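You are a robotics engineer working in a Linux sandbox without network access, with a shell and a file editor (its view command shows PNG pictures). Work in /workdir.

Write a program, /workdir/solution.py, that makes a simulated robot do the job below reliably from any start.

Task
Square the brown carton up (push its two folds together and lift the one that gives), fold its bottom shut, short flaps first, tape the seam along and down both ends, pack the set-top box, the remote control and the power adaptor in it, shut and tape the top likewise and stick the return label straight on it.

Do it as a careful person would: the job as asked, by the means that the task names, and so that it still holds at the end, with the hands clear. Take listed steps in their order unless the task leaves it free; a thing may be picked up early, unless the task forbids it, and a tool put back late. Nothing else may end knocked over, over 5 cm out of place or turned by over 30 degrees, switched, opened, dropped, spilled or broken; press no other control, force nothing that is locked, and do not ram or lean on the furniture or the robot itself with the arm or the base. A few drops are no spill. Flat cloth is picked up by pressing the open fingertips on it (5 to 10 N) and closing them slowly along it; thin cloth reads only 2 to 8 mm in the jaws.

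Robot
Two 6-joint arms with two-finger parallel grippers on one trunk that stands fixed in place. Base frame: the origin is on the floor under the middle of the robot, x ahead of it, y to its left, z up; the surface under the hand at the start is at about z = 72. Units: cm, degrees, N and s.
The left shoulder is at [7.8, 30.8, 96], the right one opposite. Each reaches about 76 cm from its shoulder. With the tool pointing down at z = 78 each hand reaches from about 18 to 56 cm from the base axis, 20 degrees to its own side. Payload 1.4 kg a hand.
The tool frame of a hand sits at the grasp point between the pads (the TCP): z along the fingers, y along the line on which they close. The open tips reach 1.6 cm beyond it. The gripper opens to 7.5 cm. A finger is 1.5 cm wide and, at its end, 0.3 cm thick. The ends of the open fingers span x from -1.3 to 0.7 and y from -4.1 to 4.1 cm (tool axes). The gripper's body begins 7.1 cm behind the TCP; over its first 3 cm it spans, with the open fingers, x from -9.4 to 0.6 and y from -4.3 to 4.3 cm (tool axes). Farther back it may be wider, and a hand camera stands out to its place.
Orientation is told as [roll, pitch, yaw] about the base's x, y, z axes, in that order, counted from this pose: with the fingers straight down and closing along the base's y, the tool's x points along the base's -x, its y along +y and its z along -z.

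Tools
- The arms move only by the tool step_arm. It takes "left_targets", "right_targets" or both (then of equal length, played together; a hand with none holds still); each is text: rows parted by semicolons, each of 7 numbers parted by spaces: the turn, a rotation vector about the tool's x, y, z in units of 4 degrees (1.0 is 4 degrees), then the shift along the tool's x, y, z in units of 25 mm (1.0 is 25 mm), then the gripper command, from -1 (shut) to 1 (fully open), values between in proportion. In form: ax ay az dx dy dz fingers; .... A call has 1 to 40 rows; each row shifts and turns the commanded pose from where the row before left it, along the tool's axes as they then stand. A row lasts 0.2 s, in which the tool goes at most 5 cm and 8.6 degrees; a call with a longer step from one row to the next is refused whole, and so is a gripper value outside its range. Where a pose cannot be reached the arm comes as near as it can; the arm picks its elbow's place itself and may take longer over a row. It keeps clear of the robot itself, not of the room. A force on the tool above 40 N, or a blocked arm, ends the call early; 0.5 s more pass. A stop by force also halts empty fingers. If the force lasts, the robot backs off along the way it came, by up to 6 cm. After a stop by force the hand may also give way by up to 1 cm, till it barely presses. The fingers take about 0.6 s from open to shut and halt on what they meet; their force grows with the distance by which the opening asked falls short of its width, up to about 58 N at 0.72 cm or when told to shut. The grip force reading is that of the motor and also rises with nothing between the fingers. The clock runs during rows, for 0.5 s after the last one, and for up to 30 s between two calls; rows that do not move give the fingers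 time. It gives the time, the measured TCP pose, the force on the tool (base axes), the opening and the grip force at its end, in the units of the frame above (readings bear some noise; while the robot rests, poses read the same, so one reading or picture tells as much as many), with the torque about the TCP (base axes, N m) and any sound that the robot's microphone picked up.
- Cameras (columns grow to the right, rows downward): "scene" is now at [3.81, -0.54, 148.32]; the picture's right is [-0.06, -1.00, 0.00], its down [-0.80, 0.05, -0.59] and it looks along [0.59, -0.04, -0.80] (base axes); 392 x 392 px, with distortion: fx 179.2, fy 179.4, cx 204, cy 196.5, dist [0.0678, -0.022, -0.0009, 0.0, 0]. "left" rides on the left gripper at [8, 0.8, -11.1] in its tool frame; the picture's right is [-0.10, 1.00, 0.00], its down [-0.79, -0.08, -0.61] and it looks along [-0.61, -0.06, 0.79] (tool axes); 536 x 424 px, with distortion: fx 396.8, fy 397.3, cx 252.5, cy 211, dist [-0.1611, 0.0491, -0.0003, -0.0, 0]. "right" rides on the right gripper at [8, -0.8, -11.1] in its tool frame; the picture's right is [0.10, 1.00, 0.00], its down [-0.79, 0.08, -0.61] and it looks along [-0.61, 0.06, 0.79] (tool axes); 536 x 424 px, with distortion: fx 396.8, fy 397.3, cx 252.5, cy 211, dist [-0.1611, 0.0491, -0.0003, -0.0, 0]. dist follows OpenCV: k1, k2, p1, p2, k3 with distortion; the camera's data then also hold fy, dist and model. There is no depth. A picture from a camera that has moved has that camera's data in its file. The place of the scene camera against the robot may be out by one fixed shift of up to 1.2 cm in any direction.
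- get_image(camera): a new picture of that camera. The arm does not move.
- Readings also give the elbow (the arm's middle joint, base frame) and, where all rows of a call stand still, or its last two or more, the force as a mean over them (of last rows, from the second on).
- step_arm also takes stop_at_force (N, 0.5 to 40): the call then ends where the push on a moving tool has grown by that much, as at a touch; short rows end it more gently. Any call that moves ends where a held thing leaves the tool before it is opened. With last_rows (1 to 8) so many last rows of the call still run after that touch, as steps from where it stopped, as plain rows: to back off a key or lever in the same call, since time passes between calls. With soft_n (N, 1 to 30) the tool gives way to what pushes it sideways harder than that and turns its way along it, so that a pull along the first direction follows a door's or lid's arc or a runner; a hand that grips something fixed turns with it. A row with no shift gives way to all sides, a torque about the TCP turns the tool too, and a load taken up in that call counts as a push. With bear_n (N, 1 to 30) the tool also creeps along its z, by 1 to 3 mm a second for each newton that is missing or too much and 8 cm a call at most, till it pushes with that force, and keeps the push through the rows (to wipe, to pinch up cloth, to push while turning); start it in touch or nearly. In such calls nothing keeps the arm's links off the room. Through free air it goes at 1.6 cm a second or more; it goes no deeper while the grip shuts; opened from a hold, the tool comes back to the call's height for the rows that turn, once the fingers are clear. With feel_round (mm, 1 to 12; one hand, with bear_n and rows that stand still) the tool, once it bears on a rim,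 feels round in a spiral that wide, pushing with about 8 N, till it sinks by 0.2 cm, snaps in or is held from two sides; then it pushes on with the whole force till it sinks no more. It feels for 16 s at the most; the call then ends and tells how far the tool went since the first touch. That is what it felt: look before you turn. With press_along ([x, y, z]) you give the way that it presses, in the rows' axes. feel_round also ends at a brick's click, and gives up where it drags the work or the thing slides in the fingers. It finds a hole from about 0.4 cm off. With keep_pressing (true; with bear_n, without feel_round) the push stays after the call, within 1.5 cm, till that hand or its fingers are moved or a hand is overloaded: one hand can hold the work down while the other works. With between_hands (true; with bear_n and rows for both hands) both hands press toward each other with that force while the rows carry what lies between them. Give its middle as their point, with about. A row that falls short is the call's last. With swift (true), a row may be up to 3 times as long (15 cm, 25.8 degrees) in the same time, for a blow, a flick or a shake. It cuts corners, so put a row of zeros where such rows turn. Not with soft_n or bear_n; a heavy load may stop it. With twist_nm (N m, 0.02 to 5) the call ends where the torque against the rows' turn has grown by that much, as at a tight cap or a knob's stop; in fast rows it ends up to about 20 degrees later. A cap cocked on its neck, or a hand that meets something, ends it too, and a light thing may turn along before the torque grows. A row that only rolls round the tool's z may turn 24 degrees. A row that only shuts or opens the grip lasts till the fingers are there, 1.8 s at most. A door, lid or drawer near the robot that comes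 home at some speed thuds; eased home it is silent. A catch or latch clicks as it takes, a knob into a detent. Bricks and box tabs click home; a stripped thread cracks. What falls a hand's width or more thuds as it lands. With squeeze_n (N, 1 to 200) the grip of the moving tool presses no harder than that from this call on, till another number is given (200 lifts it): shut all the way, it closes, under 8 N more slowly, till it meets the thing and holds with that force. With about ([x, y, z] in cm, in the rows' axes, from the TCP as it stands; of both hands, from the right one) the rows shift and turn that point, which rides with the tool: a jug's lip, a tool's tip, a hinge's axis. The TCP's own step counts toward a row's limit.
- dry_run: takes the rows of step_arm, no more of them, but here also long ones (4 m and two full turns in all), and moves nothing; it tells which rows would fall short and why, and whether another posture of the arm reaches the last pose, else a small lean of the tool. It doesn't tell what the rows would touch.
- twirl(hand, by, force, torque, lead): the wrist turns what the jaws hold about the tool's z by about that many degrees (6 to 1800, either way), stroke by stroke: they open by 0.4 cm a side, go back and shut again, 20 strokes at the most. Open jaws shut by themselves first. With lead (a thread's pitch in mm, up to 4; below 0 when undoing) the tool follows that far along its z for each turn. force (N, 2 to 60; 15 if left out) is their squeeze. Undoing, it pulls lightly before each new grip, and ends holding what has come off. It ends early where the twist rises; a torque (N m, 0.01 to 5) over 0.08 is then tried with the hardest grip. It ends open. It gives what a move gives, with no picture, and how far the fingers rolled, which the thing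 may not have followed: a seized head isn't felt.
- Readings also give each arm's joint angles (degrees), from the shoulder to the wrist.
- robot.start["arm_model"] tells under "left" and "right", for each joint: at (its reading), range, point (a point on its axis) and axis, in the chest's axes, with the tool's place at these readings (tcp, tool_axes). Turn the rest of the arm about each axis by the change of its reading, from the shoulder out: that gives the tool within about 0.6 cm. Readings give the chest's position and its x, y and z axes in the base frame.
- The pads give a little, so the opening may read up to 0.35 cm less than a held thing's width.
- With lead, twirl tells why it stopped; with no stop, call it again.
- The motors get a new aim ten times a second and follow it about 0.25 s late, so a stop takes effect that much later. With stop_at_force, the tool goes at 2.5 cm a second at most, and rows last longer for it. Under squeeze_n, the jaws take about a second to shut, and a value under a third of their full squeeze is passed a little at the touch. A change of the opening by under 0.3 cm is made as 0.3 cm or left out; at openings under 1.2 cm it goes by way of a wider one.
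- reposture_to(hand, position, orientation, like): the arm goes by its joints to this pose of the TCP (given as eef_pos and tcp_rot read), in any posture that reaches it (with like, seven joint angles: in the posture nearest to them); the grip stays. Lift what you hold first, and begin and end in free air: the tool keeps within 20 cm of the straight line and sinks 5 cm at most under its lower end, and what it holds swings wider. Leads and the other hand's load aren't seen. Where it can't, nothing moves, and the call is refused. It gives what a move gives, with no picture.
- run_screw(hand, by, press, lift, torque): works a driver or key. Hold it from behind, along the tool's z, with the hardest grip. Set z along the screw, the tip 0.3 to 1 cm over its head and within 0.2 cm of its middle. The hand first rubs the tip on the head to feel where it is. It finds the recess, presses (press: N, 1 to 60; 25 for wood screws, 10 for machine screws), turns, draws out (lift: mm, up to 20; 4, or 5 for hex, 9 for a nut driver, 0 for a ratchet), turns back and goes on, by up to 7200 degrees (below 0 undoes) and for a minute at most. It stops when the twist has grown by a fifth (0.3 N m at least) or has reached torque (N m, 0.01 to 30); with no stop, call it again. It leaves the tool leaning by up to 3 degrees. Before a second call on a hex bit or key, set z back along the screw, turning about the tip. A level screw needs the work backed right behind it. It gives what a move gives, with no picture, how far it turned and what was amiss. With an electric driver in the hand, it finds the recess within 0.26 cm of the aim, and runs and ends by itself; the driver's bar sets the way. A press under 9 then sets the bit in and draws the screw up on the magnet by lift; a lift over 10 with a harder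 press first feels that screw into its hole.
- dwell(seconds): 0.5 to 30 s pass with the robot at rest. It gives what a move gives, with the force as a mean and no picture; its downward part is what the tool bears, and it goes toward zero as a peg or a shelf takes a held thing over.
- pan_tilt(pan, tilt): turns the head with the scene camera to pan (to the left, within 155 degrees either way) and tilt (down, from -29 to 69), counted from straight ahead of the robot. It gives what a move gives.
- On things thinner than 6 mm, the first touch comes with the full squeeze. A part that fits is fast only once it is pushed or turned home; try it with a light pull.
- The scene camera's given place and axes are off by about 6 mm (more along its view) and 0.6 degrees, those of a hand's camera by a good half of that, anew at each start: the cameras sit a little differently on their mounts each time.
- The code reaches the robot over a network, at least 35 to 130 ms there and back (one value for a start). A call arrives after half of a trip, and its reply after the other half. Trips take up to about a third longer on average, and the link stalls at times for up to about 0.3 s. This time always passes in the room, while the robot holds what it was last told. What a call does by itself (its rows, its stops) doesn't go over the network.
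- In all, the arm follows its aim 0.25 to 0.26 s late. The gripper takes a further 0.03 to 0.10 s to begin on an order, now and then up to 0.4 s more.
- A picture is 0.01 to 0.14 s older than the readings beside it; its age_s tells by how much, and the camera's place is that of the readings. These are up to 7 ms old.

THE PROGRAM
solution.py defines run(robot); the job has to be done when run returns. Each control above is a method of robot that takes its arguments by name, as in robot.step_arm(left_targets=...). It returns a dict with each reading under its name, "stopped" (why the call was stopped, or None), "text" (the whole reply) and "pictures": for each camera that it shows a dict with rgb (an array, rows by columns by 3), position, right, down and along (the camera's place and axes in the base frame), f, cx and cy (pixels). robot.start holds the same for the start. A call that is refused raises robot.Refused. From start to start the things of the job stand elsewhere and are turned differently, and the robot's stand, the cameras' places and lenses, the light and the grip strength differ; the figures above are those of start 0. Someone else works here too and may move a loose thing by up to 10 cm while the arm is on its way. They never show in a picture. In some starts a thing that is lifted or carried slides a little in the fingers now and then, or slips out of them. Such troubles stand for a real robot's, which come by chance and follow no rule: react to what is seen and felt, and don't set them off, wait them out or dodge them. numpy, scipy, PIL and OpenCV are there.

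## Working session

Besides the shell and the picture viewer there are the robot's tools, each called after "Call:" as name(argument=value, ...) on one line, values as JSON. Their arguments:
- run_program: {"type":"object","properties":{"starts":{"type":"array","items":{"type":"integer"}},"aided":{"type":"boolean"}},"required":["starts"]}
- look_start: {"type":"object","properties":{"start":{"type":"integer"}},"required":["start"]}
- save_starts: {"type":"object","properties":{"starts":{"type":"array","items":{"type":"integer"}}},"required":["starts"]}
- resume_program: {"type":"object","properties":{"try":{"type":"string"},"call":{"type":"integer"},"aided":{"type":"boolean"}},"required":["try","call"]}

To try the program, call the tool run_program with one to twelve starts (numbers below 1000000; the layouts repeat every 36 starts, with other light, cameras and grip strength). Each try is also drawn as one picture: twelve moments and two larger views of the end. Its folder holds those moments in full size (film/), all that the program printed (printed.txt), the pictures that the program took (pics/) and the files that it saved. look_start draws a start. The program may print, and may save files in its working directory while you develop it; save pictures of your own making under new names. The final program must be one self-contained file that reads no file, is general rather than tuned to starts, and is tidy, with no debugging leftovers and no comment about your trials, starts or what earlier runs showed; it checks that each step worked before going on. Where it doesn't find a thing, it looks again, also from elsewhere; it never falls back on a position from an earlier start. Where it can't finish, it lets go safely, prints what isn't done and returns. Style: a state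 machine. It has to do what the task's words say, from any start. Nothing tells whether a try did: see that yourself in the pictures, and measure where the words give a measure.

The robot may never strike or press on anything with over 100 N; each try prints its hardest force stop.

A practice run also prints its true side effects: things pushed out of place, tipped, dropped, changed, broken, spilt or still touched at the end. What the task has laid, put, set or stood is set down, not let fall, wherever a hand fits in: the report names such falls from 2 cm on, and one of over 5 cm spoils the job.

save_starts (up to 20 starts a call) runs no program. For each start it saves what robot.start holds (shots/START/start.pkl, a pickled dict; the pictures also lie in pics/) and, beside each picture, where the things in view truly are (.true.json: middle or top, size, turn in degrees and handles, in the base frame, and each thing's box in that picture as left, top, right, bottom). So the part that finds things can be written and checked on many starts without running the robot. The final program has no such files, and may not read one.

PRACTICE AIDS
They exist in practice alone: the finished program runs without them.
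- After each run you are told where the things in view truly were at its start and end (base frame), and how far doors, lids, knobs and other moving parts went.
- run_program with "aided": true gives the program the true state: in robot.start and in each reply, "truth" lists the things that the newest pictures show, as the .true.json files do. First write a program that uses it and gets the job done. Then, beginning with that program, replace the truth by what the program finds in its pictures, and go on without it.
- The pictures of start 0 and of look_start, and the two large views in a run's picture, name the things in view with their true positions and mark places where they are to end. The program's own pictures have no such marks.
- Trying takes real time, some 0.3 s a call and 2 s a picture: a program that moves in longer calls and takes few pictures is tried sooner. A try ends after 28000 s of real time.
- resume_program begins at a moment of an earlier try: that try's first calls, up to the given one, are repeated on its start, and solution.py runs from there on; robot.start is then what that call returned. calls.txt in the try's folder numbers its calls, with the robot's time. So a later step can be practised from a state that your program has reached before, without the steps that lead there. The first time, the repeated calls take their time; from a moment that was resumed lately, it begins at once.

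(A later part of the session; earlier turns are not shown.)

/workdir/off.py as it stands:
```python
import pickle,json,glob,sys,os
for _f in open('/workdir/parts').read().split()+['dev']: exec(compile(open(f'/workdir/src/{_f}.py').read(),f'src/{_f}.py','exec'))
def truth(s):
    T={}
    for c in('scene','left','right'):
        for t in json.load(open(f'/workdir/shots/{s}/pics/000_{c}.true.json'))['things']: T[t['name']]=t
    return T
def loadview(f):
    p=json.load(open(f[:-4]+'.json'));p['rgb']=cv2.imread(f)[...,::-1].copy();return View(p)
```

Call:
run_program(starts=[1,2,4,5,6,7], aided=true)

```text
start 1: the program ran to its end; ended at 1194 s after 695 calls; force stops 0; side effects: none; picture: runs/125_start1/film.png
truly, at the start (base frame, cm): brown carton middle [41.7, -8.0, 72.2], turned -109.0 degrees; set-top box middle [28.8, 12.3, 73.4], turned -92.0 degrees; brown carton inside top [37.7, -6.6, 79.8], turned -109.0 degrees; remote control middle [38.0, 16.5, 73.0], turned -92.0 degrees; power adaptor middle [46.8, 15.2, 73.5], turned -157.0 degrees; return label middle [61.1, 12.6, 79.5], turned -91.0 degrees; brown carton back bottom flap middle [28.6, -19.3, 73.1], turned to 0.0 degrees (shut 90.0, open 0.0); brown carton back wall middle [36.8, -22.2, 73.1], turned to 178.0 degrees (shut 90.0, open 0.0); brown carton front bottom flap middle [33.5, -5.2, 72.2], turned to 0.0 degrees (shut 90.0, open 0.0); brown carton left bottom flap middle [35.0, -2.0, 72.8], turned to 0.0 degrees (shut 90.0, open 0.0); brown carton left wall middle [42.8, -4.7, 72.8], turned to 2.0 degrees (shut 90.0, open 0.0); brown carton back top flap middle [45.0, -25.0, 73.1], turned to 0.0 degrees (shut 90.0, open 0.0); brown carton front top flap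 middle [49.9, -10.8, 72.2], turned to 0.0 degrees (shut 90.0, open 0.0); brown carton left top flap middle [50.6, -7.4, 72.8], turned to 0.0 degrees (shut 90.0, open 0.0); blue tape gun middle [47.9, -42.2, 74.9], turned 13.0 degrees; label feeder middle [64.4, 12.6, 75.7], turned -91.0 degrees
truly, at the end (base frame, cm): return label middle [43.5, -17.1, 82.0], turned -136.0 degrees; blue tape gun middle [49.5, -42.5, 74.9], turned 5.0 degrees; brown carton back wall middle [40.8, -20.2, 77.0], turned to 92.5 degrees (shut 90.0, open 0.0); brown carton back top flap middle [43.6, -17.6, 81.8], turned to 90.1 degrees (shut 90.0, open 0.0); brown carton right wall middle [53.8, -22.8, 77.0], turned to 87.5 degrees (shut 90.0, open 0.0)
truly, parts that move: brown carton back bottom flap turns from 90 (shut) to 0 (open) degrees: 0 at the start, 0 to 90.3 on the way, 90 at the end; brown carton back wall turns from 90 (shut) to 0 (open) degrees: 178 at the start, 45 to 178 on the way, 92.5 at the end; brown carton front bottom flap turns from 90 (shut) to 0 (open) degrees: 0 at the start, 0 to 90.4 on the way, 90 at the end; brown carton left bottom flap turns from 90 (shut) to 0 (open) degrees: 0 at the start, 0 to 149.3 on the way, 89.7 at the end; brown carton left wall turns from 90 (shut) to 0 (open) degrees: 2 at the start, 2 to 135 on the way, 87.5 at the end; brown carton back top flap turns from 90 (shut) to 0 (open) degrees: 0 at the start, -0.5 to 90.4 on the way, 90.1 at the end; brown carton front top flap turns from 90 (shut) to 0 (open) degrees: 0 at the start, -0.6 to 90.4 on the way, 90.2 at the end; brown carton left top flap turns from 90 (shut) to 0 (open) degrees: 0 at the start, 0 to 156.5 on the way, 94.9 at the end
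gauge -1.5 -0.4
40 stow_gun; 61 make_room: flat e[0.3 -2.0 5.0] w2
72 make_room: flat e[-0.0 0.1 -0.7] w2
74 square: T0 @41,-10,84 e[0.1 0.1 -0.1 0.4] w93/92 f-,-0,-,0
97 tumble: T0 @43,-15,85 e[-0.0 0.0 -4.6 -6.7] w81/93 f-,-0,0,0
109 tumble: T1 @43,-15,92 e[0.3 -0.1 0.0 0.8] w81/80 f-,-0,0,0
110 fetch_gun; lag-0.0>148 133 fold_short: T1 @44,-15,92 e[0.9 -0.1 0.0 2.1] w89/90 f-,89,1,0
lag-0.2>90 160 fold_long: T1 @45,-15,131 e[0.1 -0.2 0.0 -3.2] w87/90 f91,89,53,53
#263 snap; 195 tape: T1 @45,-15,133 e[0.5 0.6 0.0 -1.3] w88/90 f90,90,90,90
266 check_tape: T1 @45,-16,137 e[0.2 -0.2 0.0 2.5] w88/90 f90,90,90,90
275 tumble: T1 @45,-15,85 e[0.1 -0.0 4.7 -1.6] w88/90 f-,-,-,-
290 tumble: T2 @45,-15,95 e[0.1 -0.0 2.8 -0.7] w88/90 f-,-0,-,1
304 tumble: T3 @45,-15,97 e[0.2 0.1 0.2 1.6] w88/90 f-,-0,-,1
306 pack: T3 @45,-15,97 e[1.3 -0.1 0.2 0.1] w88/90 f-0,-0,-1,1 set[-0.1 -3.1 2.1 -0]
pack: the remote control has been moved
333 pack: T3 @44,-15,98 e[0.1 0.4 0.2 1.5] w88/90 f-,-0,-,1 
365 pack: T3 @45,-15,99 e[0.5 0.0 0.2 1.8] w88/90 f-0,-0,-0,1 set[-0.4 -2.6 2.1 0] rem[0.3 4.0 1.7 1]
390 pack: T3 @44,-15,98 e[0.2 0.0 0.2 1.3] w88/90 f-0,-0,-0,0 set[-0.5 -2.3 2.1 1] rem[0.3 4.3 1.7 2] pow[-0.5 -3.1 5.0 90]
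446 pack: T3 @44,-15,98 e[0.1 0.0 0.2 1.3] w88/90 f-,-0,-,0 set[-0.5 -2.3 2.1 1] rem[0.3 4.3 1.7 2] pow[-0.5 -3.1 5.0 90]
lag-0.1>148 447 fold_short: T3 @44,-15,98 e[0.2 -0.0 0.2 1.1] w88/90 f-,88,-,1
lag-0.2>90 470 fold_long: T3 @45,-15,133 e[-0.2 -0.1 0.2 -0.2] w88/90 f-,89,-,53
STOP 526 row 5 (right hand): the held thing left the tool
tape: an arm was stopped
510 tape: T3 @45,-15,134 e[-0.3 0.1 0.2 1.0] w88/90 f-,89,-,53
#595 snap, rip; #596 snap; 530 tape: T3 @45,-15,132 e[-0.1 0.5 0.2 -2.1] w88/90 f95,91,90,90
599 check_tape: T3 @45,-15,135 e[0.1 -0.0 0.2 1.1] w88/90 f-,91,-,90
607 peel; 623 stick; 652 press: L[0.1 -3.6 5.0] y1 t0
672 return_gun; The carton is packed, taped and labelled.

start 2: the program ran to its end; ended at 1128 s after 624 calls; force stops 0; side effects: rt carton left is still touched; picture: runs/125_start2/film.png
truly, at the start (base frame, cm): set-top box middle [27.1, 12.0, 73.4], turned 79.0 degrees; brown carton inside top [35.9, -13.5, 79.8], turned -89.0 degrees; remote control middle [44.3, 14.0, 73.0], turned -1.0 degrees; power adaptor middle [38.8, 6.1, 73.5], turned -13.0 degrees; return label middle [58.0, 9.2, 79.5], turned -99.0 degrees; brown carton front bottom flap middle [31.4, -13.6, 72.2], turned to 0.0 degrees (shut 90.0, open 0.0); brown carton left bottom flap middle [31.8, -10.1, 72.8], turned to 0.0 degrees (shut 90.0, open 0.0); brown carton back bottom flap middle [31.7, -28.6, 73.1], turned to 0.0 degrees (shut 90.0, open 0.0); brown carton left wall middle [40.0, -9.9, 72.8], turned to 2.0 degrees (shut 90.0, open 0.0); brown carton back wall middle [40.3, -28.4, 73.1], turned to 178.0 degrees (shut 90.0, open 0.0); brown carton left top flap middle [48.3, -9.8, 72.8], turned to 0.0 degrees (shut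 90.0, open 0.0); brown carton front top flap middle [48.7, -13.3, 72.2], turned to 0.0 degrees (shut 90.0, open 0.0); brown carton back top flap middle [48.9, -28.3, 73.1], turned to 0.0 degrees (shut 90.0, open 0.0); blue tape gun middle [44.7, -49.7, 74.9], turned 7.0 degrees
truly, at the end (base frame, cm): brown carton middle [33.7, 10.1, 77.1], turned -37.0 degrees; remote control middle [33.7, 5.5, 73.8], turned -38.0 degrees; power adaptor middle [35.9, -3.3, 74.9], turned 55.0 degrees; blue tape gun middle [44.2, -60.1, 74.9], turned 15.0 degrees
truly, parts that move: brown carton front bottom flap turns from 90 (shut) to 0 (open) degrees: 0 at the start, 0 to 90.4 on the way, 90 at the end; brown carton left bottom flap turns from 90 (shut) to 0 (open) degrees: 0 at the start, 0 to 153.6 on the way, 89.7 at the end; brown carton back bottom flap turns from 90 (shut) to 0 (open) degrees: 0 at the start, 0 to 90.4 on the way, 90.1 at the end; brown carton left wall turns from 90 (shut) to 0 (open) degrees: 2 at the start, 2 to 135 on the way, 87.4 at the end; brown carton back wall turns from 90 (shut) to 0 (open) degrees: 178 at the start, 45 to 178 on the way, 92.6 at the end; brown carton left top flap turns from 90 (shut) to 0 (open) degrees: 0 at the start, 0 to 161.6 on the way, 96.6 at the end; brown carton front top flap turns from 90 (shut) to 0 (open) degrees: 0 at the start, -0.3 to 90.5 on the way, 50.5 at the end; brown carton back top flap turns from 90 (shut) to 0 (open) degrees: 0 at the start, 0 to 90.4 on the way, 42.5 at the end
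gauge -1.2 -0.9
40 stow_gun; 59 make_room: flat e[-1.2 -1.3 1.0] w2
71 make_room: flat e[0.1 0.0 -1.2] w2
73 square: T0 @40,-16,88 e[0.2 0.2 -0.1 0.2] w93/92 f-,-0,0,0
100 tumble: T0 @43,-15,95 e[0.6 0.3 -4.6 -2.5] w87/95 f-,-0,0,0
113 tumble: T1 @43,-15,99 e[0.3 0.1 0.0 1.2] w87/84 f-,-0,0,0
114 fetch_gun; lag-0.1>148 137 fold_short: T1 @43,-15,98 e[0.8 0.1 0.0 2.4] w90/90 f-,90,0,0
lag-0.4>90 161 fold_long: T1 @45,-15,131 e[0.3 0.0 0.0 -3.9] w88/90 f93,90,53,-
  #261 right arm can: row 3 (row 3: the arm would meet the other arm; sho
  #262 right arm can: row 1 (row 1: the arm would meet the other arm; sho
  #263 right arm can: row 1 (row 1: the arm would meet the other arm; sho
  #264 right arm can: row 1 (row 1: the arm would meet the other arm; sho
  #265 right arm can: row 1 (row 1: the arm would meet the other arm; sho
#268 snap; the blade was not heard to cut
#283 snap; 199 tape: T1 @46,-14,133 e[0.9 0.5 0.0 -2.3] w87/90 f93,90,90,90
283 check_tape: T1 @45,-15,138 e[0.5 -0.3 0.0 2.8] w87/90 f-,90,90,-
293 tumble: T1 @45,-15,95 e[0.2 0.3 4.7 -1.9] w87/90 f-,-,-,-
310 tumble: T2 @45,-15,95 e[1.1 0.3 2.8 0.4] w87/90 f-,-0,-,1
328 tumble: T3 @44,-15,95 e[0.3 0.2 0.2 0.3] w87/90 f-,-0,-,1
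330 pack: T3 @44,-15,95 e[1.8 0.1 0.2 -0.7] w87/90 f-0,-0,-0,0 set[0.4 -3.7 2.1 1]
365 pack: T3 @43,-15,96 e[0.4 0.1 0.2 -0.2] w87/90 f-0,-0,-0,0 set[0.1 -3.1 2.1 1] rem[0.4 3.3 1.7 1]
413 pack: T3 @43,-15,97 e[0.4 -0.0 0.2 1.1] w87/90 f-0,-0,-0,0 set[0.3 -3.1 2.1 -0] rem[0.5 3.2 1.7 -0] pow[-0.6 -2.3 5.0 -88]
446 pack: T3 @43,-15,97 e[0.5 0.0 0.2 1.1] w87/90 f-,-0,-,0 set[0.3 -3.1 2.1 -0] rem[0.5 3.2 1.7 -0] pow[-0.6 -2.3 5.0 -88]
lag-0.2>148 447 fold_short: T3 @43,-15,98 e[0.0 0.1 0.2 1.2] w87/90 f-,89,-,0
lag-0.2>90 472 fold_long: T3 @45,-16,134 e[0.4 -0.3 0.2 1.1] w87/90 f-,89,-,53
#562 thud; #567 snap; the blade was not heard to cut
513 tape: T3 @45,-15,131 e[17.0 -17.9 0.2 -11.3] w87/90 f97,90,50,42
the tape does not run all along the seam
597 check_tape: ?
tape: the carton is out of reach
607 tape: ?
tape: the carton is out of reach
611 tape: ?
tape: the carton is out of reach
615 tape: ?
tape: the carton is out of reach
619 tape: ?
Not done: stick the label on

start 4: the program ran to its end; ended at 1086 s after 842 calls; force stops 0; side effects: none; picture: runs/125_start4/film.png
truly, at the start (base frame, cm): brown carton middle [49.0, -8.7, 72.2], turned -90.0 degrees; set-top box middle [35.7, 9.8, 73.4], turned -129.0 degrees; brown carton inside top [44.8, -8.7, 79.8], turned -90.0 degrees; remote control middle [52.6, 22.4, 73.0], turned 11.0 degrees; power adaptor middle [46.5, 7.4, 73.5], turned -59.0 degrees; return label middle [63.8, 12.8, 79.5], turned -90.0 degrees; brown carton front bottom flap middle [40.4, -8.7, 72.2], turned to 0.0 degrees (shut 90.0, open 0.0); brown carton left bottom flap middle [40.8, -5.2, 72.8], turned to 0.0 degrees (shut 90.0, open 0.0); brown carton back bottom flap middle [40.4, -23.7, 73.1], turned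 to 0.0 degrees (shut 90.0, open 0.0); brown carton left wall middle [49.0, -5.2, 72.8], turned to 2.0 degrees (shut 90.0, open 0.0); brown carton back wall middle [49.0, -23.7, 73.1], turned to 178.0 degrees (shut 90.0, open 0.0); brown carton front top flap middle [57.6, -8.7, 72.2], turned to 0.0 degrees (shut 90.0, open 0.0); brown carton left top flap middle [57.2, -5.2, 72.8], turned to 0.0 degrees (shut 90.0, open 0.0); brown carton back top flap middle [57.6, -23.7, 73.1], turned to 0.0 degrees (shut 90.0, open 0.0); blue tape gun middle [53.4, -46.8, 74.9], turned 10.0 degrees; label feeder middle [67.1, 12.8, 75.7], turned -90.0 degrees
truly, at the end (base frame, cm): brown carton middle [47.7, -14.2, 87.5], turned -75.0 degrees; power adaptor middle [46.5, 7.4, 73.5], turned -59.0 degrees; return label middle [63.8, 12.8, 79.5], turned -90.0 degrees; brown carton right top flap middle [42.6, -27.4, 79.9], turned to -0.1 degrees (shut 90.0, open 0.0); brown carton front top flap middle [39.3, -16.4, 87.4], turned to 1.2 degrees (shut 90.0, open 0.0); blue tape gun middle [54.3, -53.5, 74.9], turned 29.0 degrees
truly, parts that move: brown carton front bottom flap turns from 90 (shut) to 0 (open) degrees: 0 at the start, -1.7 to 90.4 on the way, 89.6 at the end; brown carton left bottom flap turns from 90 (shut) to 0 (open) degrees: 0 at the start, 0 to 148.1 on the way, 89.7 at the end; brown carton back bottom flap turns from 90 (shut) to 0 (open) degrees: 0 at the start, -1.5 to 90.3 on the way, 88.8 at the end; brown carton left wall turns from 90 (shut) to 0 (open) degrees: 2 at the start, 2 to 135 on the way, 87.4 at the end; brown carton back wall turns from 90 (shut) to 0 (open) degrees: 178 at the start, 45 to 178 on the way, 92.6 at the end; brown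 carton front top flap turns from 90 (shut) to 0 (open) degrees: 0 at the start, -0.9 to 1.6 on the way, 1.2 at the end; brown carton left top flap turns from 90 (shut) to 0 (open) degrees: 0 at the start, 0 to 0.9 on the way, 0.8 at the end; brown carton back top flap turns from 90 (shut) to 0 (open) degrees: 0 at the start, 0 to 1.3 on the way, 1.3 at the end
 can: row 1 (row 1: the arm would meet the other arm; sho
  #628 right arm can: row 1 (row 1: the arm would meet the other arm; sho
  #629 right arm can: row 1 (row 1: the arm would meet the other arm; sho
  #630 right arm can: row 1 (row 1: the arm would meet the other arm; sho
  #631 right arm can: row 1 (row 1: the arm would meet the other arm; sho
  #632 right arm can: row 1 (row 1: the arm would meet the other arm; sho
  #633 right arm can: row 1 (row 1: the arm would meet the other arm; sho
  #634 right arm can: row 1 (row 1: the arm would meet the other arm; sho
  #635 right arm can: row 1 (row 1: the arm would meet the other arm; sho
  #636 right arm can: row 1 (row 1: the arm would meet the other arm; sho
  #637 right arm can: row 1 (row 1: the arm would meet the other arm; sho
  #638 right arm can: row 1 (row 1: the arm would meet the other arm; sho
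  #639 right arm can: row 1 (row 1: the arm would meet the other arm; sho
  #640 right arm can: row 1 (row 1: the arm would meet the other arm; sho
  #641 right arm can: row 1 (row 1: the arm would meet the other arm; sho
  #642 right arm can: row 1 (row 1: the arm would meet the other arm; sho
  #643 right arm can: row 1 (row 1: the arm would meet the other arm; sho
  #644 right arm can: row 1 (row 1: the arm would meet the other arm; sho
the blade was not heard to cut
  #645 right arm can: row 1 (row 1: the arm would meet the other arm; sho
  #647 right arm can: row 2 (row 2: the arm would meet the other arm; sho
203 tape: T1 @46,-14,133 e[-0.2 0.4 0.0 -1.6] w88/90 f90,90,90,90
  #648 right arm can: row 1 (row 1: the arm would meet the other arm; sho
check_tape: an arm was stopped on its way
#651 snap; 647 check_tape: T1 @46,-14,133 e[-0.2 0.5 0.0 -1.6] w88/90 f-,90,90,-
659 check_tape: T1 @46,-14,137 e[0.1 0.1 0.0 2.2] w88/90 f-,90,90,-
661 tumble: T1 @45,-13,85 e[0.2 -0.5 4.7 -1.6] w88/90 f-,90,-,-
679 tumble: T2 @45,-15,95 e[-1.3 -0.3 0.0 -6.5] w88/90 f-,-0,1,1
697 tumble: T2 @45,-15,95 e[-1.9 0.1 0.0 -11.8] w88/90 f-,-0,1,1
715 tumble: T2 @45,-15,95 e[-1.6 0.3 0.0 -7.7] w88/90 f-,-0,1,1
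733 tumble: T2 @45,-15,95 e[-0.5 0.5 0.0 -3.6] w88/90 f-,-0,1,1
751 tumble: T2 @45,-15,95 e[-1.7 0.3 0.0 -9.5] w87/90 f-,-0,1,1
769 tumble: T2 @45,-15,95 e[-1.9 0.1 0.0 -10.0] w87/90 f-,-0,1,1
787 tumble: T2 @45,-15,95 e[-1.7 0.1 0.0 -8.3] w87/90 f-,-0,1,1
805 tumble: T2 @45,-15,95 e[-0.4 0.5 0.0 -1.9] w87/90 f-,-0,1,1
823 tumble: T2 @45,-15,95 e[-1.9 0.0 0.0 -9.5] w87/90 f-,-0,1,1
Not done: pack the set-top box

start 5: the program ran to its end; ended at 1508 s after 846 calls; force stops 0; side effects: none; picture: runs/125_start5/film.png
truly, at the start (base frame, cm): brown carton middle [50.8, -21.5, 72.2], turned -66.0 degrees; set-top box middle [37.9, 1.8, 73.4], turned -166.0 degrees; brown carton inside top [47.0, -23.1, 79.8], turned -66.0 degrees; remote control middle [47.2, 12.9, 73.0], turned -15.0 degrees; power adaptor middle [53.5, 0.8, 73.5], turned 9.0 degrees; return label middle [68.1, 0.4, 79.5], turned -61.0 degrees; brown carton left bottom flap middle [41.9, -21.5, 72.8], turned to 0.0 degrees (shut 90.0, open 0.0); brown carton front bottom flap middle [42.9, -24.9, 72.2], turned to 0.0 degrees (shut 90.0, open 0.0); brown carton left wall middle [49.4, -18.2, 72.8], turned to 2.0 degrees (shut 90.0, open 0.0); brown carton back bottom flap middle [48.9, -38.7, 73.1], turned to 0.0 degrees (shut 90.0, open 0.0); brown carton back wall middle [56.8, -35.2, 73.1], turned to 178.0 degrees (shut 90.0, open 0.0); brown carton left top flap middle [57.0, -15.0, 72.8], turned to 0.0 degrees (shut 90.0, open 0.0); brown carton front top flap middle [58.7, -18.0, 72.2], turned to 0.0 degrees (shut 90.0, open 0.0); brown carton back top flap middle [64.7, -31.8, 73.1], turned to 0.0 degrees (shut 90.0, open 0.0)
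truly, at the end (base frame, cm): brown carton middle [29.2, -19.6, 77.0], turned 161.0 degrees; brown carton inside top [32.1, -12.4, 73.0], turned 161.0 degrees; return label middle [68.1, 0.4, 79.5], turned -61.0 degrees; brown carton front top flap middle [29.0, -17.4, 84.8], turned to 38.0 degrees (shut 90.0, open 0.0); blue tape gun middle [48.1, -66.4, 74.9], turned 13.0 degrees; brown carton left top flap middle [38.2, -14.7, 82.8], turned to 84.8 degrees (shut 90.0, open 0.0); brown carton left wall middle [42.3, -16.0, 78.5], turned to 90.9 degrees (shut 90.0, open 0.0); brown carton right top flap middle [24.3, -10.1, 81.0], turned to 86.9 degrees (shut 90.0, open 0.0); brown carton left bottom flap middle [39.2, -14.7, 73.6], turned to 89.7 degrees (shut 90.0, open 0.0); brown carton right wall middle [21.2, -8.8, 76.0], turned to 90.9 degrees (shut 90.0, open 0.0)
truly, parts that move: brown carton left bottom flap turns from 90 (shut) to 0 (open) degrees: 0 at the start, 0 to 153 on the way, 89.7 at the end; brown carton front bottom flap turns from 90 (shut) to 0 (open) degrees: 0 at the start, 0 to 90.4 on the way, 89.8 at the end; brown carton left wall turns from 90 (shut) to 0 (open) degrees: 2 at the start, 2 to 135 on the way, 90.9 at the end; brown carton back bottom flap turns from 90 (shut) to 0 (open) degrees: 0 at the start, 0 to 90.4 on the way, 90 at the end; brown carton back wall turns from 90 (shut) to 0 (open) degrees: 178 at the start, 45 to 178 on the way, 89.1 at the end; brown carton left top flap turns from 90 (shut) to 0 (open) degrees: 0 at the start, 0 to 139.9 on the way, 84.8 at the end; brown carton front top flap turns from 90 (shut) to 0 (open) degrees: 0 at the start, -1.5 to 90.3 on the way, 38 at the end; brown carton back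 top flap turns from 90 (shut) to 0 (open) degrees: 0 at the start, -16 to 22 on the way, -1.2 at the end
gauge -2.2 -1.5
40 stow_gun; 62 make_room: flat e[-2.0 0.2 -6.0] w2
74 make_room: flat e[0.2 0.2 -1.1] w2
76 square: T0 @46,-21,93 e[0.5 0.4 -0.1 -1.3] w93/94 f-,0,0,0
100 tumble: T0 @39,-19,95 e[0.5 0.6 -4.6 1.0] w92/95 f-0,0,0,0
113 tumble: T1 @39,-19,95 e[0.5 0.4 0.0 0.6] w92/90 f-0,0,0,0
114 fetch_gun; lag-0.2>148 138 fold_short: T1 @39,-19,95 e[0.8 0.5 0.0 1.3] w92/90 f93,90,1,0
lag-0.4>90 164 fold_long: T1 @41,-21,125 e[0.6 0.2 0.0 -3.3] w87/90 f93,90,53,53
#283 snap; 203 tape: T1 @41,-20,120 e[0.4 0.7 0.0 -4.2] w92/90 f93,90,90,90
286 check_tape: T1 @41,-21,125 e[0.5 0.1 0.0 1.2] w92/90 f93,90,90,90
296 tumble: T1 @45,-19,95 e[0.4 0.4 4.7 -0.1] w92/90 f-,-,90,-
326 tumble: T2 @47,-17,95 e[0.7 0.3 2.8 -0.7] w92/90 f-,-0,-,1
339 tumble: T3 @47,-17,93 e[0.8 0.5 0.2 -2.7] w92/90 f-,-0,-,1
341 pack: T3 @47,-17,94 e[2.1 0.9 0.2 -0.5] w92/90 f-0,-0,-1,0 set[1.0 -4.1 2.1 1]
403 pack: T3 @46,-17,94 e[1.0 0.5 0.2 -0.1] w92/90 f-0,-0,-1,0 set[1.2 -3.6 2.1 3] rem[-2.1 3.5 1.7 2]
pack: the power adaptor has been moved
434 pack: T3 @46,-17,93 e[0.8 0.5 0.2 -1.1] w92/90 f-,-0,-,0 set[1.1 -3.4 2.1 4] rem[-2.0 3.8 1.7 3]
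482 pack: T3 @46,-17,92 e[0.7 0.3 0.2 -2.1] w92/90 f-0,-0,-1,-0 set[1.2 -3.3 2.1 5] rem[-1.8 3.9 1.7 4] pow[-0.7 -1.8 5.0 -89]
513 pack: T3 @46,-17,92 e[0.7 0.4 0.2 -2.1] w92/90 f-,-0,-,-0 set[1.2 -3.3 2.1 5] rem[-1.8 3.9 1.7 4] pow[-0.7 -1.8 5.0 -89]
lag-0.2>148 514 fold_short: T3 @46,-17,93 e[0.9 0.3 0.2 -2.0] w92/90 f-,90,-,-0
lag-0.0>90 541 fold_long: T3 @45,-16,134 e[-2.8 -3.2 0.2 -5.1] w91/90 f-,-,-,7
tape: the tape has not stuck to the end wall
578 tape: T3 @48,-12,138 e[0.2 1.6 0.2 3.9] w91/90 f-,-,-,6
tape: the tape has not stuck to the end wall
  #678 left  rm can: row 19 (row 19: joint 4 at its end (1 is at the shou
letting go: an arm was stopped on its way
628 tape: T3 @49,-14,134 e[0.1 0.7 0.2 3.6] w91/90 f-,-,-,5
tape: the tape has not stuck to the end wall
678 tape: T3 @49,-15,131 e[-0.1 0.0 0.2 1.7] w91/90 f-,-,-,5
#806 snap;   #823 right arm can: row 2 (row 2: joint 4 at its end (1 is at the shoul
the blade was not heard to cut
728 tape: T3 @44,-16,140 e[15.0 -1.9 -0.1 -21.2] w91/90 f85,87,38,-1
the tape does not run all along the seam
834 check_tape: T3 @30,-13,159 e[0.5 0.6 -0.1 -1.8] w91/90 f85,87,38,-
tape: the carton is out of reach
gave up
844 tape: T3 @30,-13,159 e[0.5 0.6 -0.1 -1.7] w91/90 f85,87,38,-
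Not done: shut and tape its top

start 6: the program ran to its end; ended at 1142 s after 591 calls; force stops 0; side effects: none; picture: runs/125_start6/film.png
truly, at the start (base frame, cm): brown carton middle [44.0, -8.7, 72.2], turned -90.0 degrees; set-top box middle [44.8, 8.5, 73.4], turned 93.0 degrees; brown carton inside top [39.8, -8.7, 79.8], turned -90.0 degrees; remote control middle [44.5, 18.3, 73.0], turned 3.0 degrees; power adaptor middle [61.4, -0.2, 73.5], turned -126.0 degrees; return label middle [58.8, 12.8, 79.5], turned -90.0 degrees; brown carton front bottom flap middle [35.4, -8.7, 72.2], turned to 0.0 degrees (shut 90.0, open 0.0); brown carton back bottom flap middle [35.4, -23.7, 73.1], turned to 0.0 degrees (shut 90.0, open 0.0); brown carton left bottom flap middle [35.8, -5.2, 72.8], turned to 0.0 degrees (shut 90.0, open 0.0); brown carton back wall middle [44.0, -23.7, 73.1], turned to 178.0 degrees (shut 90.0, open 0.0); brown carton left wall middle [44.0, -5.2, 72.8], turned to 2.0 degrees (shut 90.0, open 0.0); brown carton left top flap middle [52.2, -5.2, 72.8], turned to 0.0 degrees (shut 90.0, open 0.0); brown carton front top flap middle [52.6, -8.7, 72.2], turned to 0.0 degrees (shut 90.0, open 0.0); brown carton back top flap middle [52.6, -23.7, 73.1], turned to 0.0 degrees (shut 90.0, open 0.0); label feeder middle [62.1, 12.8, 75.7], turned -90.0 degrees
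truly, at the end (base frame, cm): brown carton middle [47.8, -6.3, 77.0], turned -12.0 degrees; power adaptor middle [46.3, -17.3, 76.9], turned -101.0 degrees; blue tape gun middle [40.1, -54.1, 74.9], turned 10.0 degrees; brown carton back top flap middle [45.1, -21.4, 85.6], turned to 0.9 degrees (shut 90.0, open 0.0); brown carton back wall middle [45.1, -21.5, 77.0], turned to 91.8 degrees (shut 90.0, open 0.0); brown carton left top flap middle [39.2, -12.3, 81.3], turned to 92.5 degrees (shut 90.0, open 0.0); brown carton left wall middle [35.5, -11.6, 77.0], turned to 88.2 degrees (shut 90.0, open 0.0)
truly, parts that move: brown carton front bottom flap turns from 90 (shut) to 0 (open) degrees: 0 at the start, 0 to 90.4 on the way, 89.9 at the end; brown carton back bottom flap turns from 90 (shut) to 0 (open) degrees: 0 at the start, 0 to 90.3 on the way, 90.1 at the end; brown carton left bottom flap turns from 90 (shut) to 0 (open) degrees: 0 at the start, 0 to 151.3 on the way, 89.7 at the end; brown carton back wall turns from 90 (shut) to 0 (open) degrees: 178 at the start, 45 to 178 on the way, 91.8 at the end; brown carton left wall turns from 90 (shut) to 0 (open) degrees: 2 at the start, 2 to 135 on the way, 88.2 at the end; brown carton left top flap turns from 90 (shut) to 0 (open) degrees: 0 at the start, -2.1 to 153.2 on the way, 92.5 at the end; brown carton front top flap turns from 90 (shut) to 0 (open) degrees: 0 at the start, -1.5 to 48.3 on the way, 25 at the end; brown carton back top flap turns from 90 (shut) to 0 (open) degrees: 0 at the start, -4.4 to 16.6 on the way, 0.9 at the end
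gauge 0.0 -0.7
40 stow_gun; 64 make_room: flat e[-1.0 -1.6 3.0] w2
76 make_room: flat e[-1.1 -1.2 2.0] w2
86 make_room: flat e[0.0 -0.0 -0.8] w2
88 square: T0 @45,-17,87 e[0.3 -0.0 -0.1 0.2] w93/94 f-,0,0,0
111 tumble: T0 @43,-15,95 e[0.3 0.2 -4.6 -2.5] w88/95 f-,0,0,0
126 tumble: T1 @43,-15,98 e[0.4 0.1 0.0 1.0] w88/87 f-,0,0,0
127 fetch_gun; lag0.1>148 152 fold_short: T1 @43,-15,98 e[0.5 0.5 0.0 2.1] w89/90 f-,88,1,0
lag-0.3>90 179 fold_long: ?
#284 snap; 215 tape: T1 @45,-14,132 e[0.3 0.9 0.0 -1.3] w88/90 f92,90,90,90
287 check_tape: T1 @45,-15,135 e[0.1 0.1 0.0 1.8] w88/90 f92,90,90,-
296 tumble: T1 @45,-15,95 e[-0.1 0.1 4.7 -0.7] w88/90 f-,-,-,-
314 tumble: T2 @45,-15,95 e[0.1 0.2 2.8 0.4] w88/90 f-,-0,-,1
330 tumble: T3 @45,-15,97 e[0.1 0.2 0.2 2.5] w88/90 f-,-0,-,1
332 pack: T3 @45,-15,96 e[1.5 -0.2 0.2 -0.1] w88/90 f-2,-0,-2,1 set[-1.8 -3.2 2.1 -1]
388 pack: T3 @44,-15,98 e[0.6 0.1 0.2 1.6] w88/90 f-2,-0,-2,1 set[-2.1 -3.0 2.1 1] rem[0.5 3.7 1.7 0]
435 pack: T3 @44,-15,98 e[0.4 0.0 0.2 1.5] w88/90 f-2,-0,-2,0 set[-2.1 -2.8 2.0 1] rem[0.5 3.8 1.7 0] pow[-0.5 -3.4 4.9 -89]
484 pack: T3 @44,-15,98 e[0.4 0.1 0.2 1.5] w88/90 f-,-0,-,0 set[-2.1 -2.8 2.0 1] rem[0.5 3.8 1.7 0] pow[-0.5 -3.4 4.9 -89]
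lag-0.2>148 485 fold_short: T3 @44,-15,98 e[0.2 0.0 0.2 1.6] w88/90 f-,85,-,1
lag-0.1>90 510 fold_long: T3 @45,-16,137 e[-3.2 -4.7 0.2 -9.1] w88/90 f-,-,-,1
tape: the carton has been moved
544 tape: T3 @47,-15,169 e[0.5 -0.1 0.2 0.7] w88/90 f92,-,-,1
tape: the carton is out of reach
577 tape: T3 @47,-15,168 e[0.3 -0.1 0.2 -0.1] w88/90 f92,-,-,1
tape: the carton is out of reach
581 tape: T3 @47,-15,168 e[0.3 -0.1 0.2 -0.1] w88/90 f92,-,-,1
tape: the carton is out of reach
585 tape: T3 @47,-15,168 e[0.3 -0.1 0.2 -0.1] w88/90 f92,-,-,1
tape: the carton is out of reach
gave up
589 tape: T3 @47,-15,168 e[0.2 -0.1 0.2 -0.2] w88/90 f92,-,-,1
Not done: shut and tape its top

start 7: the program ran to its end; ended at 735 s after 389 calls; force stops 0; side effects: rt carton front bottom is still touched; picture: runs/125_start7/film.png
truly, at the start (base frame, cm): brown carton middle [48.5, -9.6, 72.2], turned -100.0 degrees; set-top box middle [45.8, 9.5, 73.4], turned 164.0 degrees; brown carton inside top [44.4, -8.9, 79.8], turned -100.0 degrees; remote control middle [60.8, 17.8, 73.0], turned 33.0 degrees; power adaptor middle [64.4, 5.8, 73.5], turned 103.0 degrees; return label middle [73.9, 13.3, 79.5], turned -89.0 degrees; brown carton front bottom flap middle [40.0, -8.2, 72.2], turned to 0.0 degrees (shut 90.0, open 0.0); brown carton back bottom flap middle [37.5, -22.9, 73.1], turned to 0.0 degrees (shut 90.0, open 0.0); brown carton left bottom flap middle [41.0, -4.8, 72.8], turned to 0.0 degrees (shut 90.0, open 0.0); brown carton back wall middle [46.0, -24.4, 73.1], turned to 178.0 degrees (shut 90.0, open 0.0); brown carton left wall middle [49.1, -6.2, 72.8], turned to 2.0 degrees (shut 90.0, open 0.0); brown carton front top flap middle [57.0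, -11.1, 72.2], turned to 0.0 degrees (shut 90.0, open 0.0); brown carton back top flap middle [54.5, -25.9, 73.1], turned to 0.0 degrees (shut 90.0, open 0.0); brown carton left top flap middle [57.2, -7.6, 72.8], turned to 0.0 degrees (shut 90.0, open 0.0); blue tape gun middle [58.7, -42.3, 74.9], turned 8.0 degrees
truly, at the end (base frame, cm): brown carton middle [19.1, -2.3, 74.1], turned -90.0 degrees; set-top box middle [46.1, 9.8, 73.4], turned 161.0 degrees; brown carton inside top [22.2, -2.3, 82.3], turned -90.0 degrees; remote control middle [60.8, 17.8, 73.0], turned 33.0 degrees; power adaptor middle [64.4, 5.8, 73.5], turned 103.0 degrees; return label middle [73.9, 13.3, 79.5], turned -89.0 degrees; brown carton front bottom flap middle [16.3, -2.3, 81.6], turned to 46.4 degrees (shut 90.0, open 0.0); brown carton back bottom flap middle [23.8, -2.9, 87.6], turned to 52.3 degrees (shut 90.0, open 0.0); brown carton right bottom flap middle [22.1, -10.0, 82.7], turned to 88.8 degrees (shut 90.0, open 0.0); brown carton left bottom flap middle [21.9, 4.8, 82.4], turned to 89.5 degrees (shut 90.0, open 0.0); brown carton back top flap middle [36.3, -2.9, 77.6], turned to 1.2 degrees (shut 90.0, open 0.0); brown carton back wall middle [30.7, -2.9, 84.2], turned to 92.6 degrees (shut 90.0, open 0.0); brown carton right wall middle [24.9, -13.8, 79.2], turned to 87.4 degrees (shut 90.0, open 0.0); brown carton right top flap middle [30.3, -13.7, 72.9], turned to 0.4 degrees (shut 90.0, open 0.0); brown carton front top flap middle [24.8, -2.3, 67.6], turned to 0.5 degrees (shut 90.0, open 0.0); brown carton left top flap middle [30.4, 8.6, 73.0], turned to 0.2 degrees (shut 90.0, open 0.0)
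truly, parts that move: brown carton front bottom flap turns from 90 (shut) to 0 (open) degrees: 0 at the start, -1.6 to 90.4 on the way, 46.4 at the end; brown carton back bottom flap turns from 90 (shut) to 0 (open) degrees: 0 at the start, -1.6 to 90.4 on the way, 52.3 at the end; brown carton left bottom flap turns from 90 (shut) to 0 (open) degrees: 0 at the start, 0 to 148.6 on the way, 89.5 at the end; brown carton back wall turns from 90 (shut) to 0 (open) degrees: 178 at the start, 45 to 178 on the way, 92.6 at the end; brown carton left wall turns from 90 (shut) to 0 (open) degrees: 2 at the start, 2 to 135 on the way, 90.4 at the end; brown carton front top flap turns from 90 (shut) to 0 (open) degrees: 0 at the start, -1 to 2.9 on the way, 0.5 at the end; brown carton back top flap turns from 90 (shut) to 0 (open) degrees: 0 at the start, -0.8 to 1.4 on the way, 1.2 at the end; brown carton left top flap turns from 90 (shut) to 0 (open) degrees: 0 at the start, 0 to 0.3 on the way, 0.2 at the end
gauge 1.1 -1.0
STOP 58 row 3 (right hand): the held thing left the tool
stow_gun: an arm was stopped
40 stow_gun; 62 stow_gun; 89 make_room: flat e[-0.4 -1.3 1.0] w2
100 make_room: flat e[0.0 -0.0 -1.1] w2
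102 square: T0 @51,-13,87 e[0.1 0.2 -0.1 -0.3] w93/93 f-,0,-,0
127 tumble: T0 @47,-9,85 e[0.5 0.0 -4.6 -5.0] w84/95 f-,0,0,-
142 tumble: T1 @47,-9,88 e[0.6 0.3 0.0 -1.7] w84/85 f-,0,0,-
143 fetch_gun; lag-0.3>148 168 fold_short: T1 @47,-9,89 e[0.8 0.0 0.0 0.7] w88/90 f-,89,-0,-
lag-0.4>90 195 fold_long: T1 @47,-15,133 e[0.1 -0.1 0.0 -3.4] w87/90 f90,90,53,-
#279 snap;   #290 right arm can: row 1 (row 1: the arm would meet the other arm; sho
  #291 right arm can: row 3 (row 3: the arm would meet the other arm; sho
  #292 right arm can: row 1 (row 1: the arm would meet the other arm; sho
  #293 right arm can: row 1 (row 1: the arm would meet the other arm; sho
  #297 right arm can: row 2 (row 2: the arm would meet the other arm; sho
  #298 right arm can: row 1 (row 1: the arm would meet the other arm; sho
  #299 right arm can: row 1 (row 1: the arm would meet the other arm; sho
  #300 right arm can: row 1 (row 1: the arm would meet the other arm; sho
  #301 right arm can: row 1 (row 1: the arm would meet the other arm; sho
  #302 right arm can: row 1 (row 1: the arm would meet the other arm; sho
  #303 right arm can: row 1 (row 1: the arm would meet the other arm; sho
  #304 right arm can: row 1 (row 1: the arm would meet the other arm; sho
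the blade was not heard to cut
230 tape: T1 @47,-14,135 e[20.5 -10.8 5.4 44.9] w91/90 f90,89,46,53
the tape does not run all along the seam
323 check_tape: ?
tape: the carton is not between the fingers
  #348 left  rm can: row 5 (row 5: the arm would meet the other arm; shor
  #349 left  rm can: row 1 (row 1: the arm would meet the other arm; shor
333 tape: ?
tape: the carton is not between the fingers
351 tape: ?
tape: the carton is not between the fingers
366 tape: ?
tape: the carton has been moved
gave up
380 tape: T1 @35,-10,226 e[9.3 -6.6 5.2 -43.6] w87/90 f90,89,46,52
Not done: pack the set-top box
```

```bash
cd /workdir && head -c 1500 runs/125_start4/printed.txt | head -20; grep -c "other arm" runs/125_start4/printed.txt; ls runs/125_start4/pics | tail -60 | tr '\n' ' '; sed -n '240,246p' runs/125_start4/calls.txt; cat crop.py
```

```text
gauge -0.9 -0.5
40 stow_gun; 65 make_room: flat e[-1.4 -0.9 0.0] w2
77 make_room: flat e[0.0 0.0 -0.6] w2
79 square: T0 @45,-13,89 e[0.2 -0.0 -0.1 0.2] w93/93 f-,0,-,0
103 tumble: T0 @43,-15,95 e[0.1 0.3 -4.6 -5.4] w84/94 f-,0,0,0
116 tumble: T1 @43,-15,101 e[0.5 0.2 0.0 0.9] w84/83 f-,0,0,0
117 fetch_gun; lag-0.1>148 141 fold_short: T1 @43,-15,99 e[0.4 -0.0 0.0 1.1] w87/90 f-,91,-0,-2
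lag-0.2>90 168 fold_long: ?
  #262 right arm can: row 1 (row 1: the arm would meet the other arm; sho
  #263 right arm can: row 1 (row 1: the arm would meet the other arm; sho
  #264 right arm can: row 1 (row 1: the arm would meet the other arm; sho
  #265 right arm can: row 1 (row 1: the arm would meet the other arm; sho
  #266 right arm can: row 1 (row 1: the arm would meet the other arm; sho
  #267 right arm can: row 1 (row 1: the arm would meet the other arm; sho
  #268 right arm can: row 1 (row 1: the arm would meet the other arm; sho
  #269 right arm can: row 1 (row 1: the arm would meet the other arm; sho
  #270 right arm can: row 1 (row 1: the arm would meet the other arm; sho
  #271 right arm can: row 1 (row 1: the arm would meet the other arm; sho
  #272 right arm can: row 1 (row 1: the arm would meet the other arm; sho
  #273 right arm can: row 1 (row 1: the arm would meet the other arm; sho
386
774_scene.json 774_scene.png 775_scene.json 775_scene.png 780_scene.json 780_scene.png 781_left.json 781_left.png 782_right.json 782_right.png 792_scene.json 792_scene.png 793_scene.json 793_scene.png 798_scene.json 798_scene.png 799_left.json 799_left.png 800_right.json 800_right.png 810_scene.json 810_scene.png 811_scene.json 811_scene.png 816_scene.json 816_scene.png 817_left.json 817_left.png 818_right.json 818_right.png 828_scene.json 828_scene.png 829_scene.json 829_scene.png 834_scene.json 834_scene.png 835_left.json 835_left.png 836_right.json 836_right.png 846_scene.json 846_scene.png 847_scene.json 847_scene.png 852_scene.json 852_scene.png 853_left.json 853_left.png 854_right.json 854_right.png 864_scene.json 864_scene.png 865_scene.json 865_scene.png 870_scene.json 870_scene.png 871_left.json 871_left.png 872_right.json 872_right.png 240 401.3 s step_arm
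241 402.7 s step_arm
242 404.1 s step_arm
243 405.4 s step_arm
244 406.8 s step_arm
245 408.2 s step_arm
246 410.8 s step_arm
import sys,cv2,numpy as np,glob,os,json
from off import *
# crop.py cols size x y z half files...: scene crops round a point, hand pictures whole
cols,S=int(sys.argv[1]),int(sys.argv[2]);c=vec(*map(float,sys.argv[3:6]));half=int(sys.argv[6]);ims=[]
for f in sys.argv[7:]:
    im=cv2.imread(f);b=os.path.basename(f)
    if 'scene' in b:
        u,v=loadview(f).project(c).astype(int);im=cv2.copyMakeBorder(im,half,half,half,half,0)[v:v+2*half,u:u+2*half];im=cv2.resize(im,(S,S),interpolation=cv2.INTER_CUBIC)
    else:
        im=cv2.resize(im[::-1,::-1],(S,int(S*424/536)),interpolation=cv2.INTER_AREA);im=cv2.copyMakeBorder(im,0,S-im.shape[0],0,0,0)
    im=(255*(im/255.)**0.8).astype(np.uint8);cv2.putText(im,b[:-4],(4,14),0,0.5,(0,255,255),1);ims.append(im)
while len(ims)%cols: ims.append(ims[0]*0)
cv2.imwrite('v/a.png',np.vstack([np.hstack(ims[i:i+cols]) for i in range(0,len(ims),cols)]))
```

View /workdir/runs/125_start7/film.png

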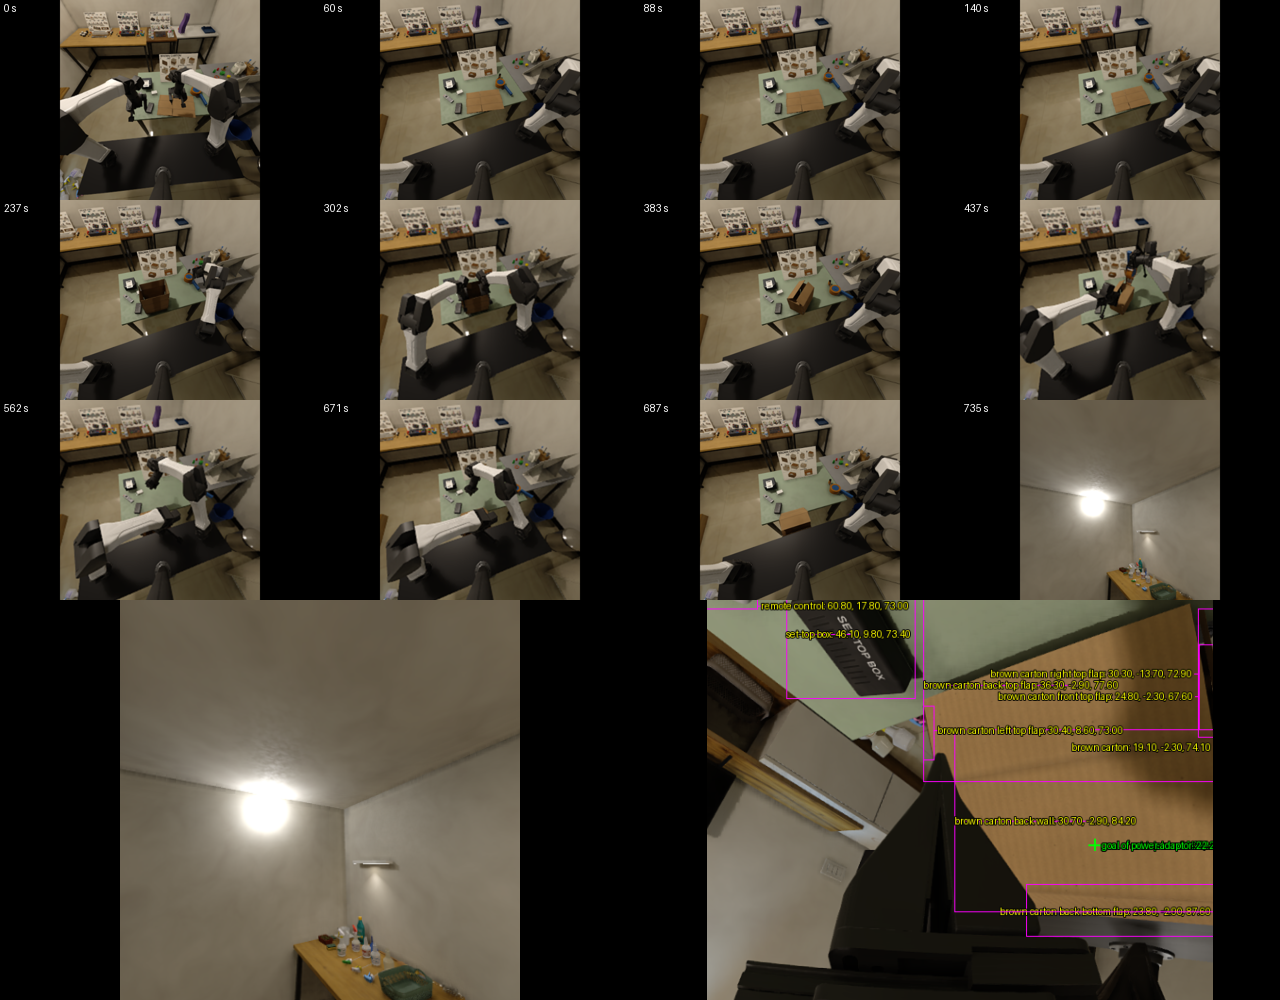

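```bash
cd /workdir && cat ex/tape_trace.py; sed -n '231,324p' runs/125_start7/calls.txt | awk '{printf "%s:%s%s ", $1,$2, ($4=="step_arm"?"":"["substr($4,1,5)"]")}'; echo;  sed -n '514,598p' runs/125_start2/calls.txt | awk '{printf "%s:%s%s ", $1,$2, ($4=="step_arm"?"":"["substr($4,1,5)"]")}'
```

```text
def _tilt(s):
    T = s.arms.robot.T; o = ''
    try: c, u, v, w = frame(T); c = c + s.gauge
    except Exception: c = s.carton.centre; o = '? '
    t, n = s.carton.along, s.carton.away; M = np.array([t, n, Z]); h = s.arms.now('right')
    o += 'rol[%s] c[%s]' % (f1(M @ (h.point - c)), f1(M @ (c - s.carton.centre)))
    g = T.get('blue tape gun')
    gx = h.R @ Gun.TAPING.T @ X; o += ' lean%.0f' % math.degrees(math.atan2(-gx @ t, -gx[2]))
    return o + ' F[%s]' % f1(M @ s.arms.reply['right_force'])
Dev.tilt = _tilt
231:382.9[get_i] 232:384.4 233:388.8 234:389.5 235:390.4 236:391.2 237:391.2[get_i] 238:391.3[get_i] 239:393.0 240:393.8 241:394.7 242:394.8[get_i] 243:394.9[get_i] 244:396.4 245:397.8 246:399.3 247:401.1 248:407.6 249:413.0 250:413.8 251:414.5 252:414.6[get_i] 253:414.7[get_i] 254:416.4 255:417.2 256:417.9 257:420.3 258:421.2 259:422.2 260:423.2 261:423.9 262:424.7 263:425.9 264:427.0 265:428.0 266:429.2 267:430.3 268:431.4 269:432.4 270:433.1 271:433.9 272:435.2 273:436.6 274:438.0 275:439.3 276:440.7 277:442.1 278:444.6 279:448.1 280:448.9 281:450.7 282:452.5 283:454.3 284:456.0 285:457.6 286:459.2 287:460.7 288:462.3 289:463.9 290:464.6 291:465.8 292:466.6 293:467.3 294:468.1 295:469.3 296:470.4 297:471.4 298:472.1 299:472.9 300:473.7 301:474.4 302:475.2 303:476.0 304:476.7 305:477.5 306:478.9 307:479.6 308:480.4 309:481.4 310:482.5 311:483.5 312:484.4 313:485.4 314:486.3 315:487.3 316:488.7 317:490.1 318:491.4 319:492.4 320:493.5 321:496.7 322:499.7 323:506.5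 324:513.2 
514:850.2[get_i] 515:851.7 516:856.3 517:857.4 518:858.2 519:859.0 520:859.1[get_i] 521:859.2[get_i] 522:860.9 523:861.0[get_i] 524:861.1[get_i] 525:862.7 526:864.1 527:865.0 528:866.6 529:868.4 530:875.8 531:881.4 532:882.2 533:883.0 534:883.1[get_i] 535:883.2[get_i] 536:885.0 537:885.8 538:886.5 539:887.3 540:889.8 541:890.8 542:891.8 543:892.8 544:893.6 545:894.8 546:896.2 547:897.4 548:898.4 549:899.6 550:900.8 551:901.8 552:902.8 553:903.6 554:904.8 555:906.2 556:907.6 557:909.0 558:910.4 559:912.0 560:913.4 561:916.0 562:919.2 563:920.0 564:920.8 565:921.6 566:923.6 567:925.4 568:927.2 569:929.0 570:930.6 571:932.3 572:933.9 573:935.5 574:936.9 575:938.1 576:939.3 577:940.5 578:941.5 579:942.7 580:943.9 581:944.7 582:945.5 583:946.5 584:947.6 585:948.6 586:949.6 587:950.6 588:951.6 589:952.6 590:954.0 591:955.4 592:956.9 593:957.9 594:958.9 595:962.1 596:965.3 597:972.2 598:979.2 
```

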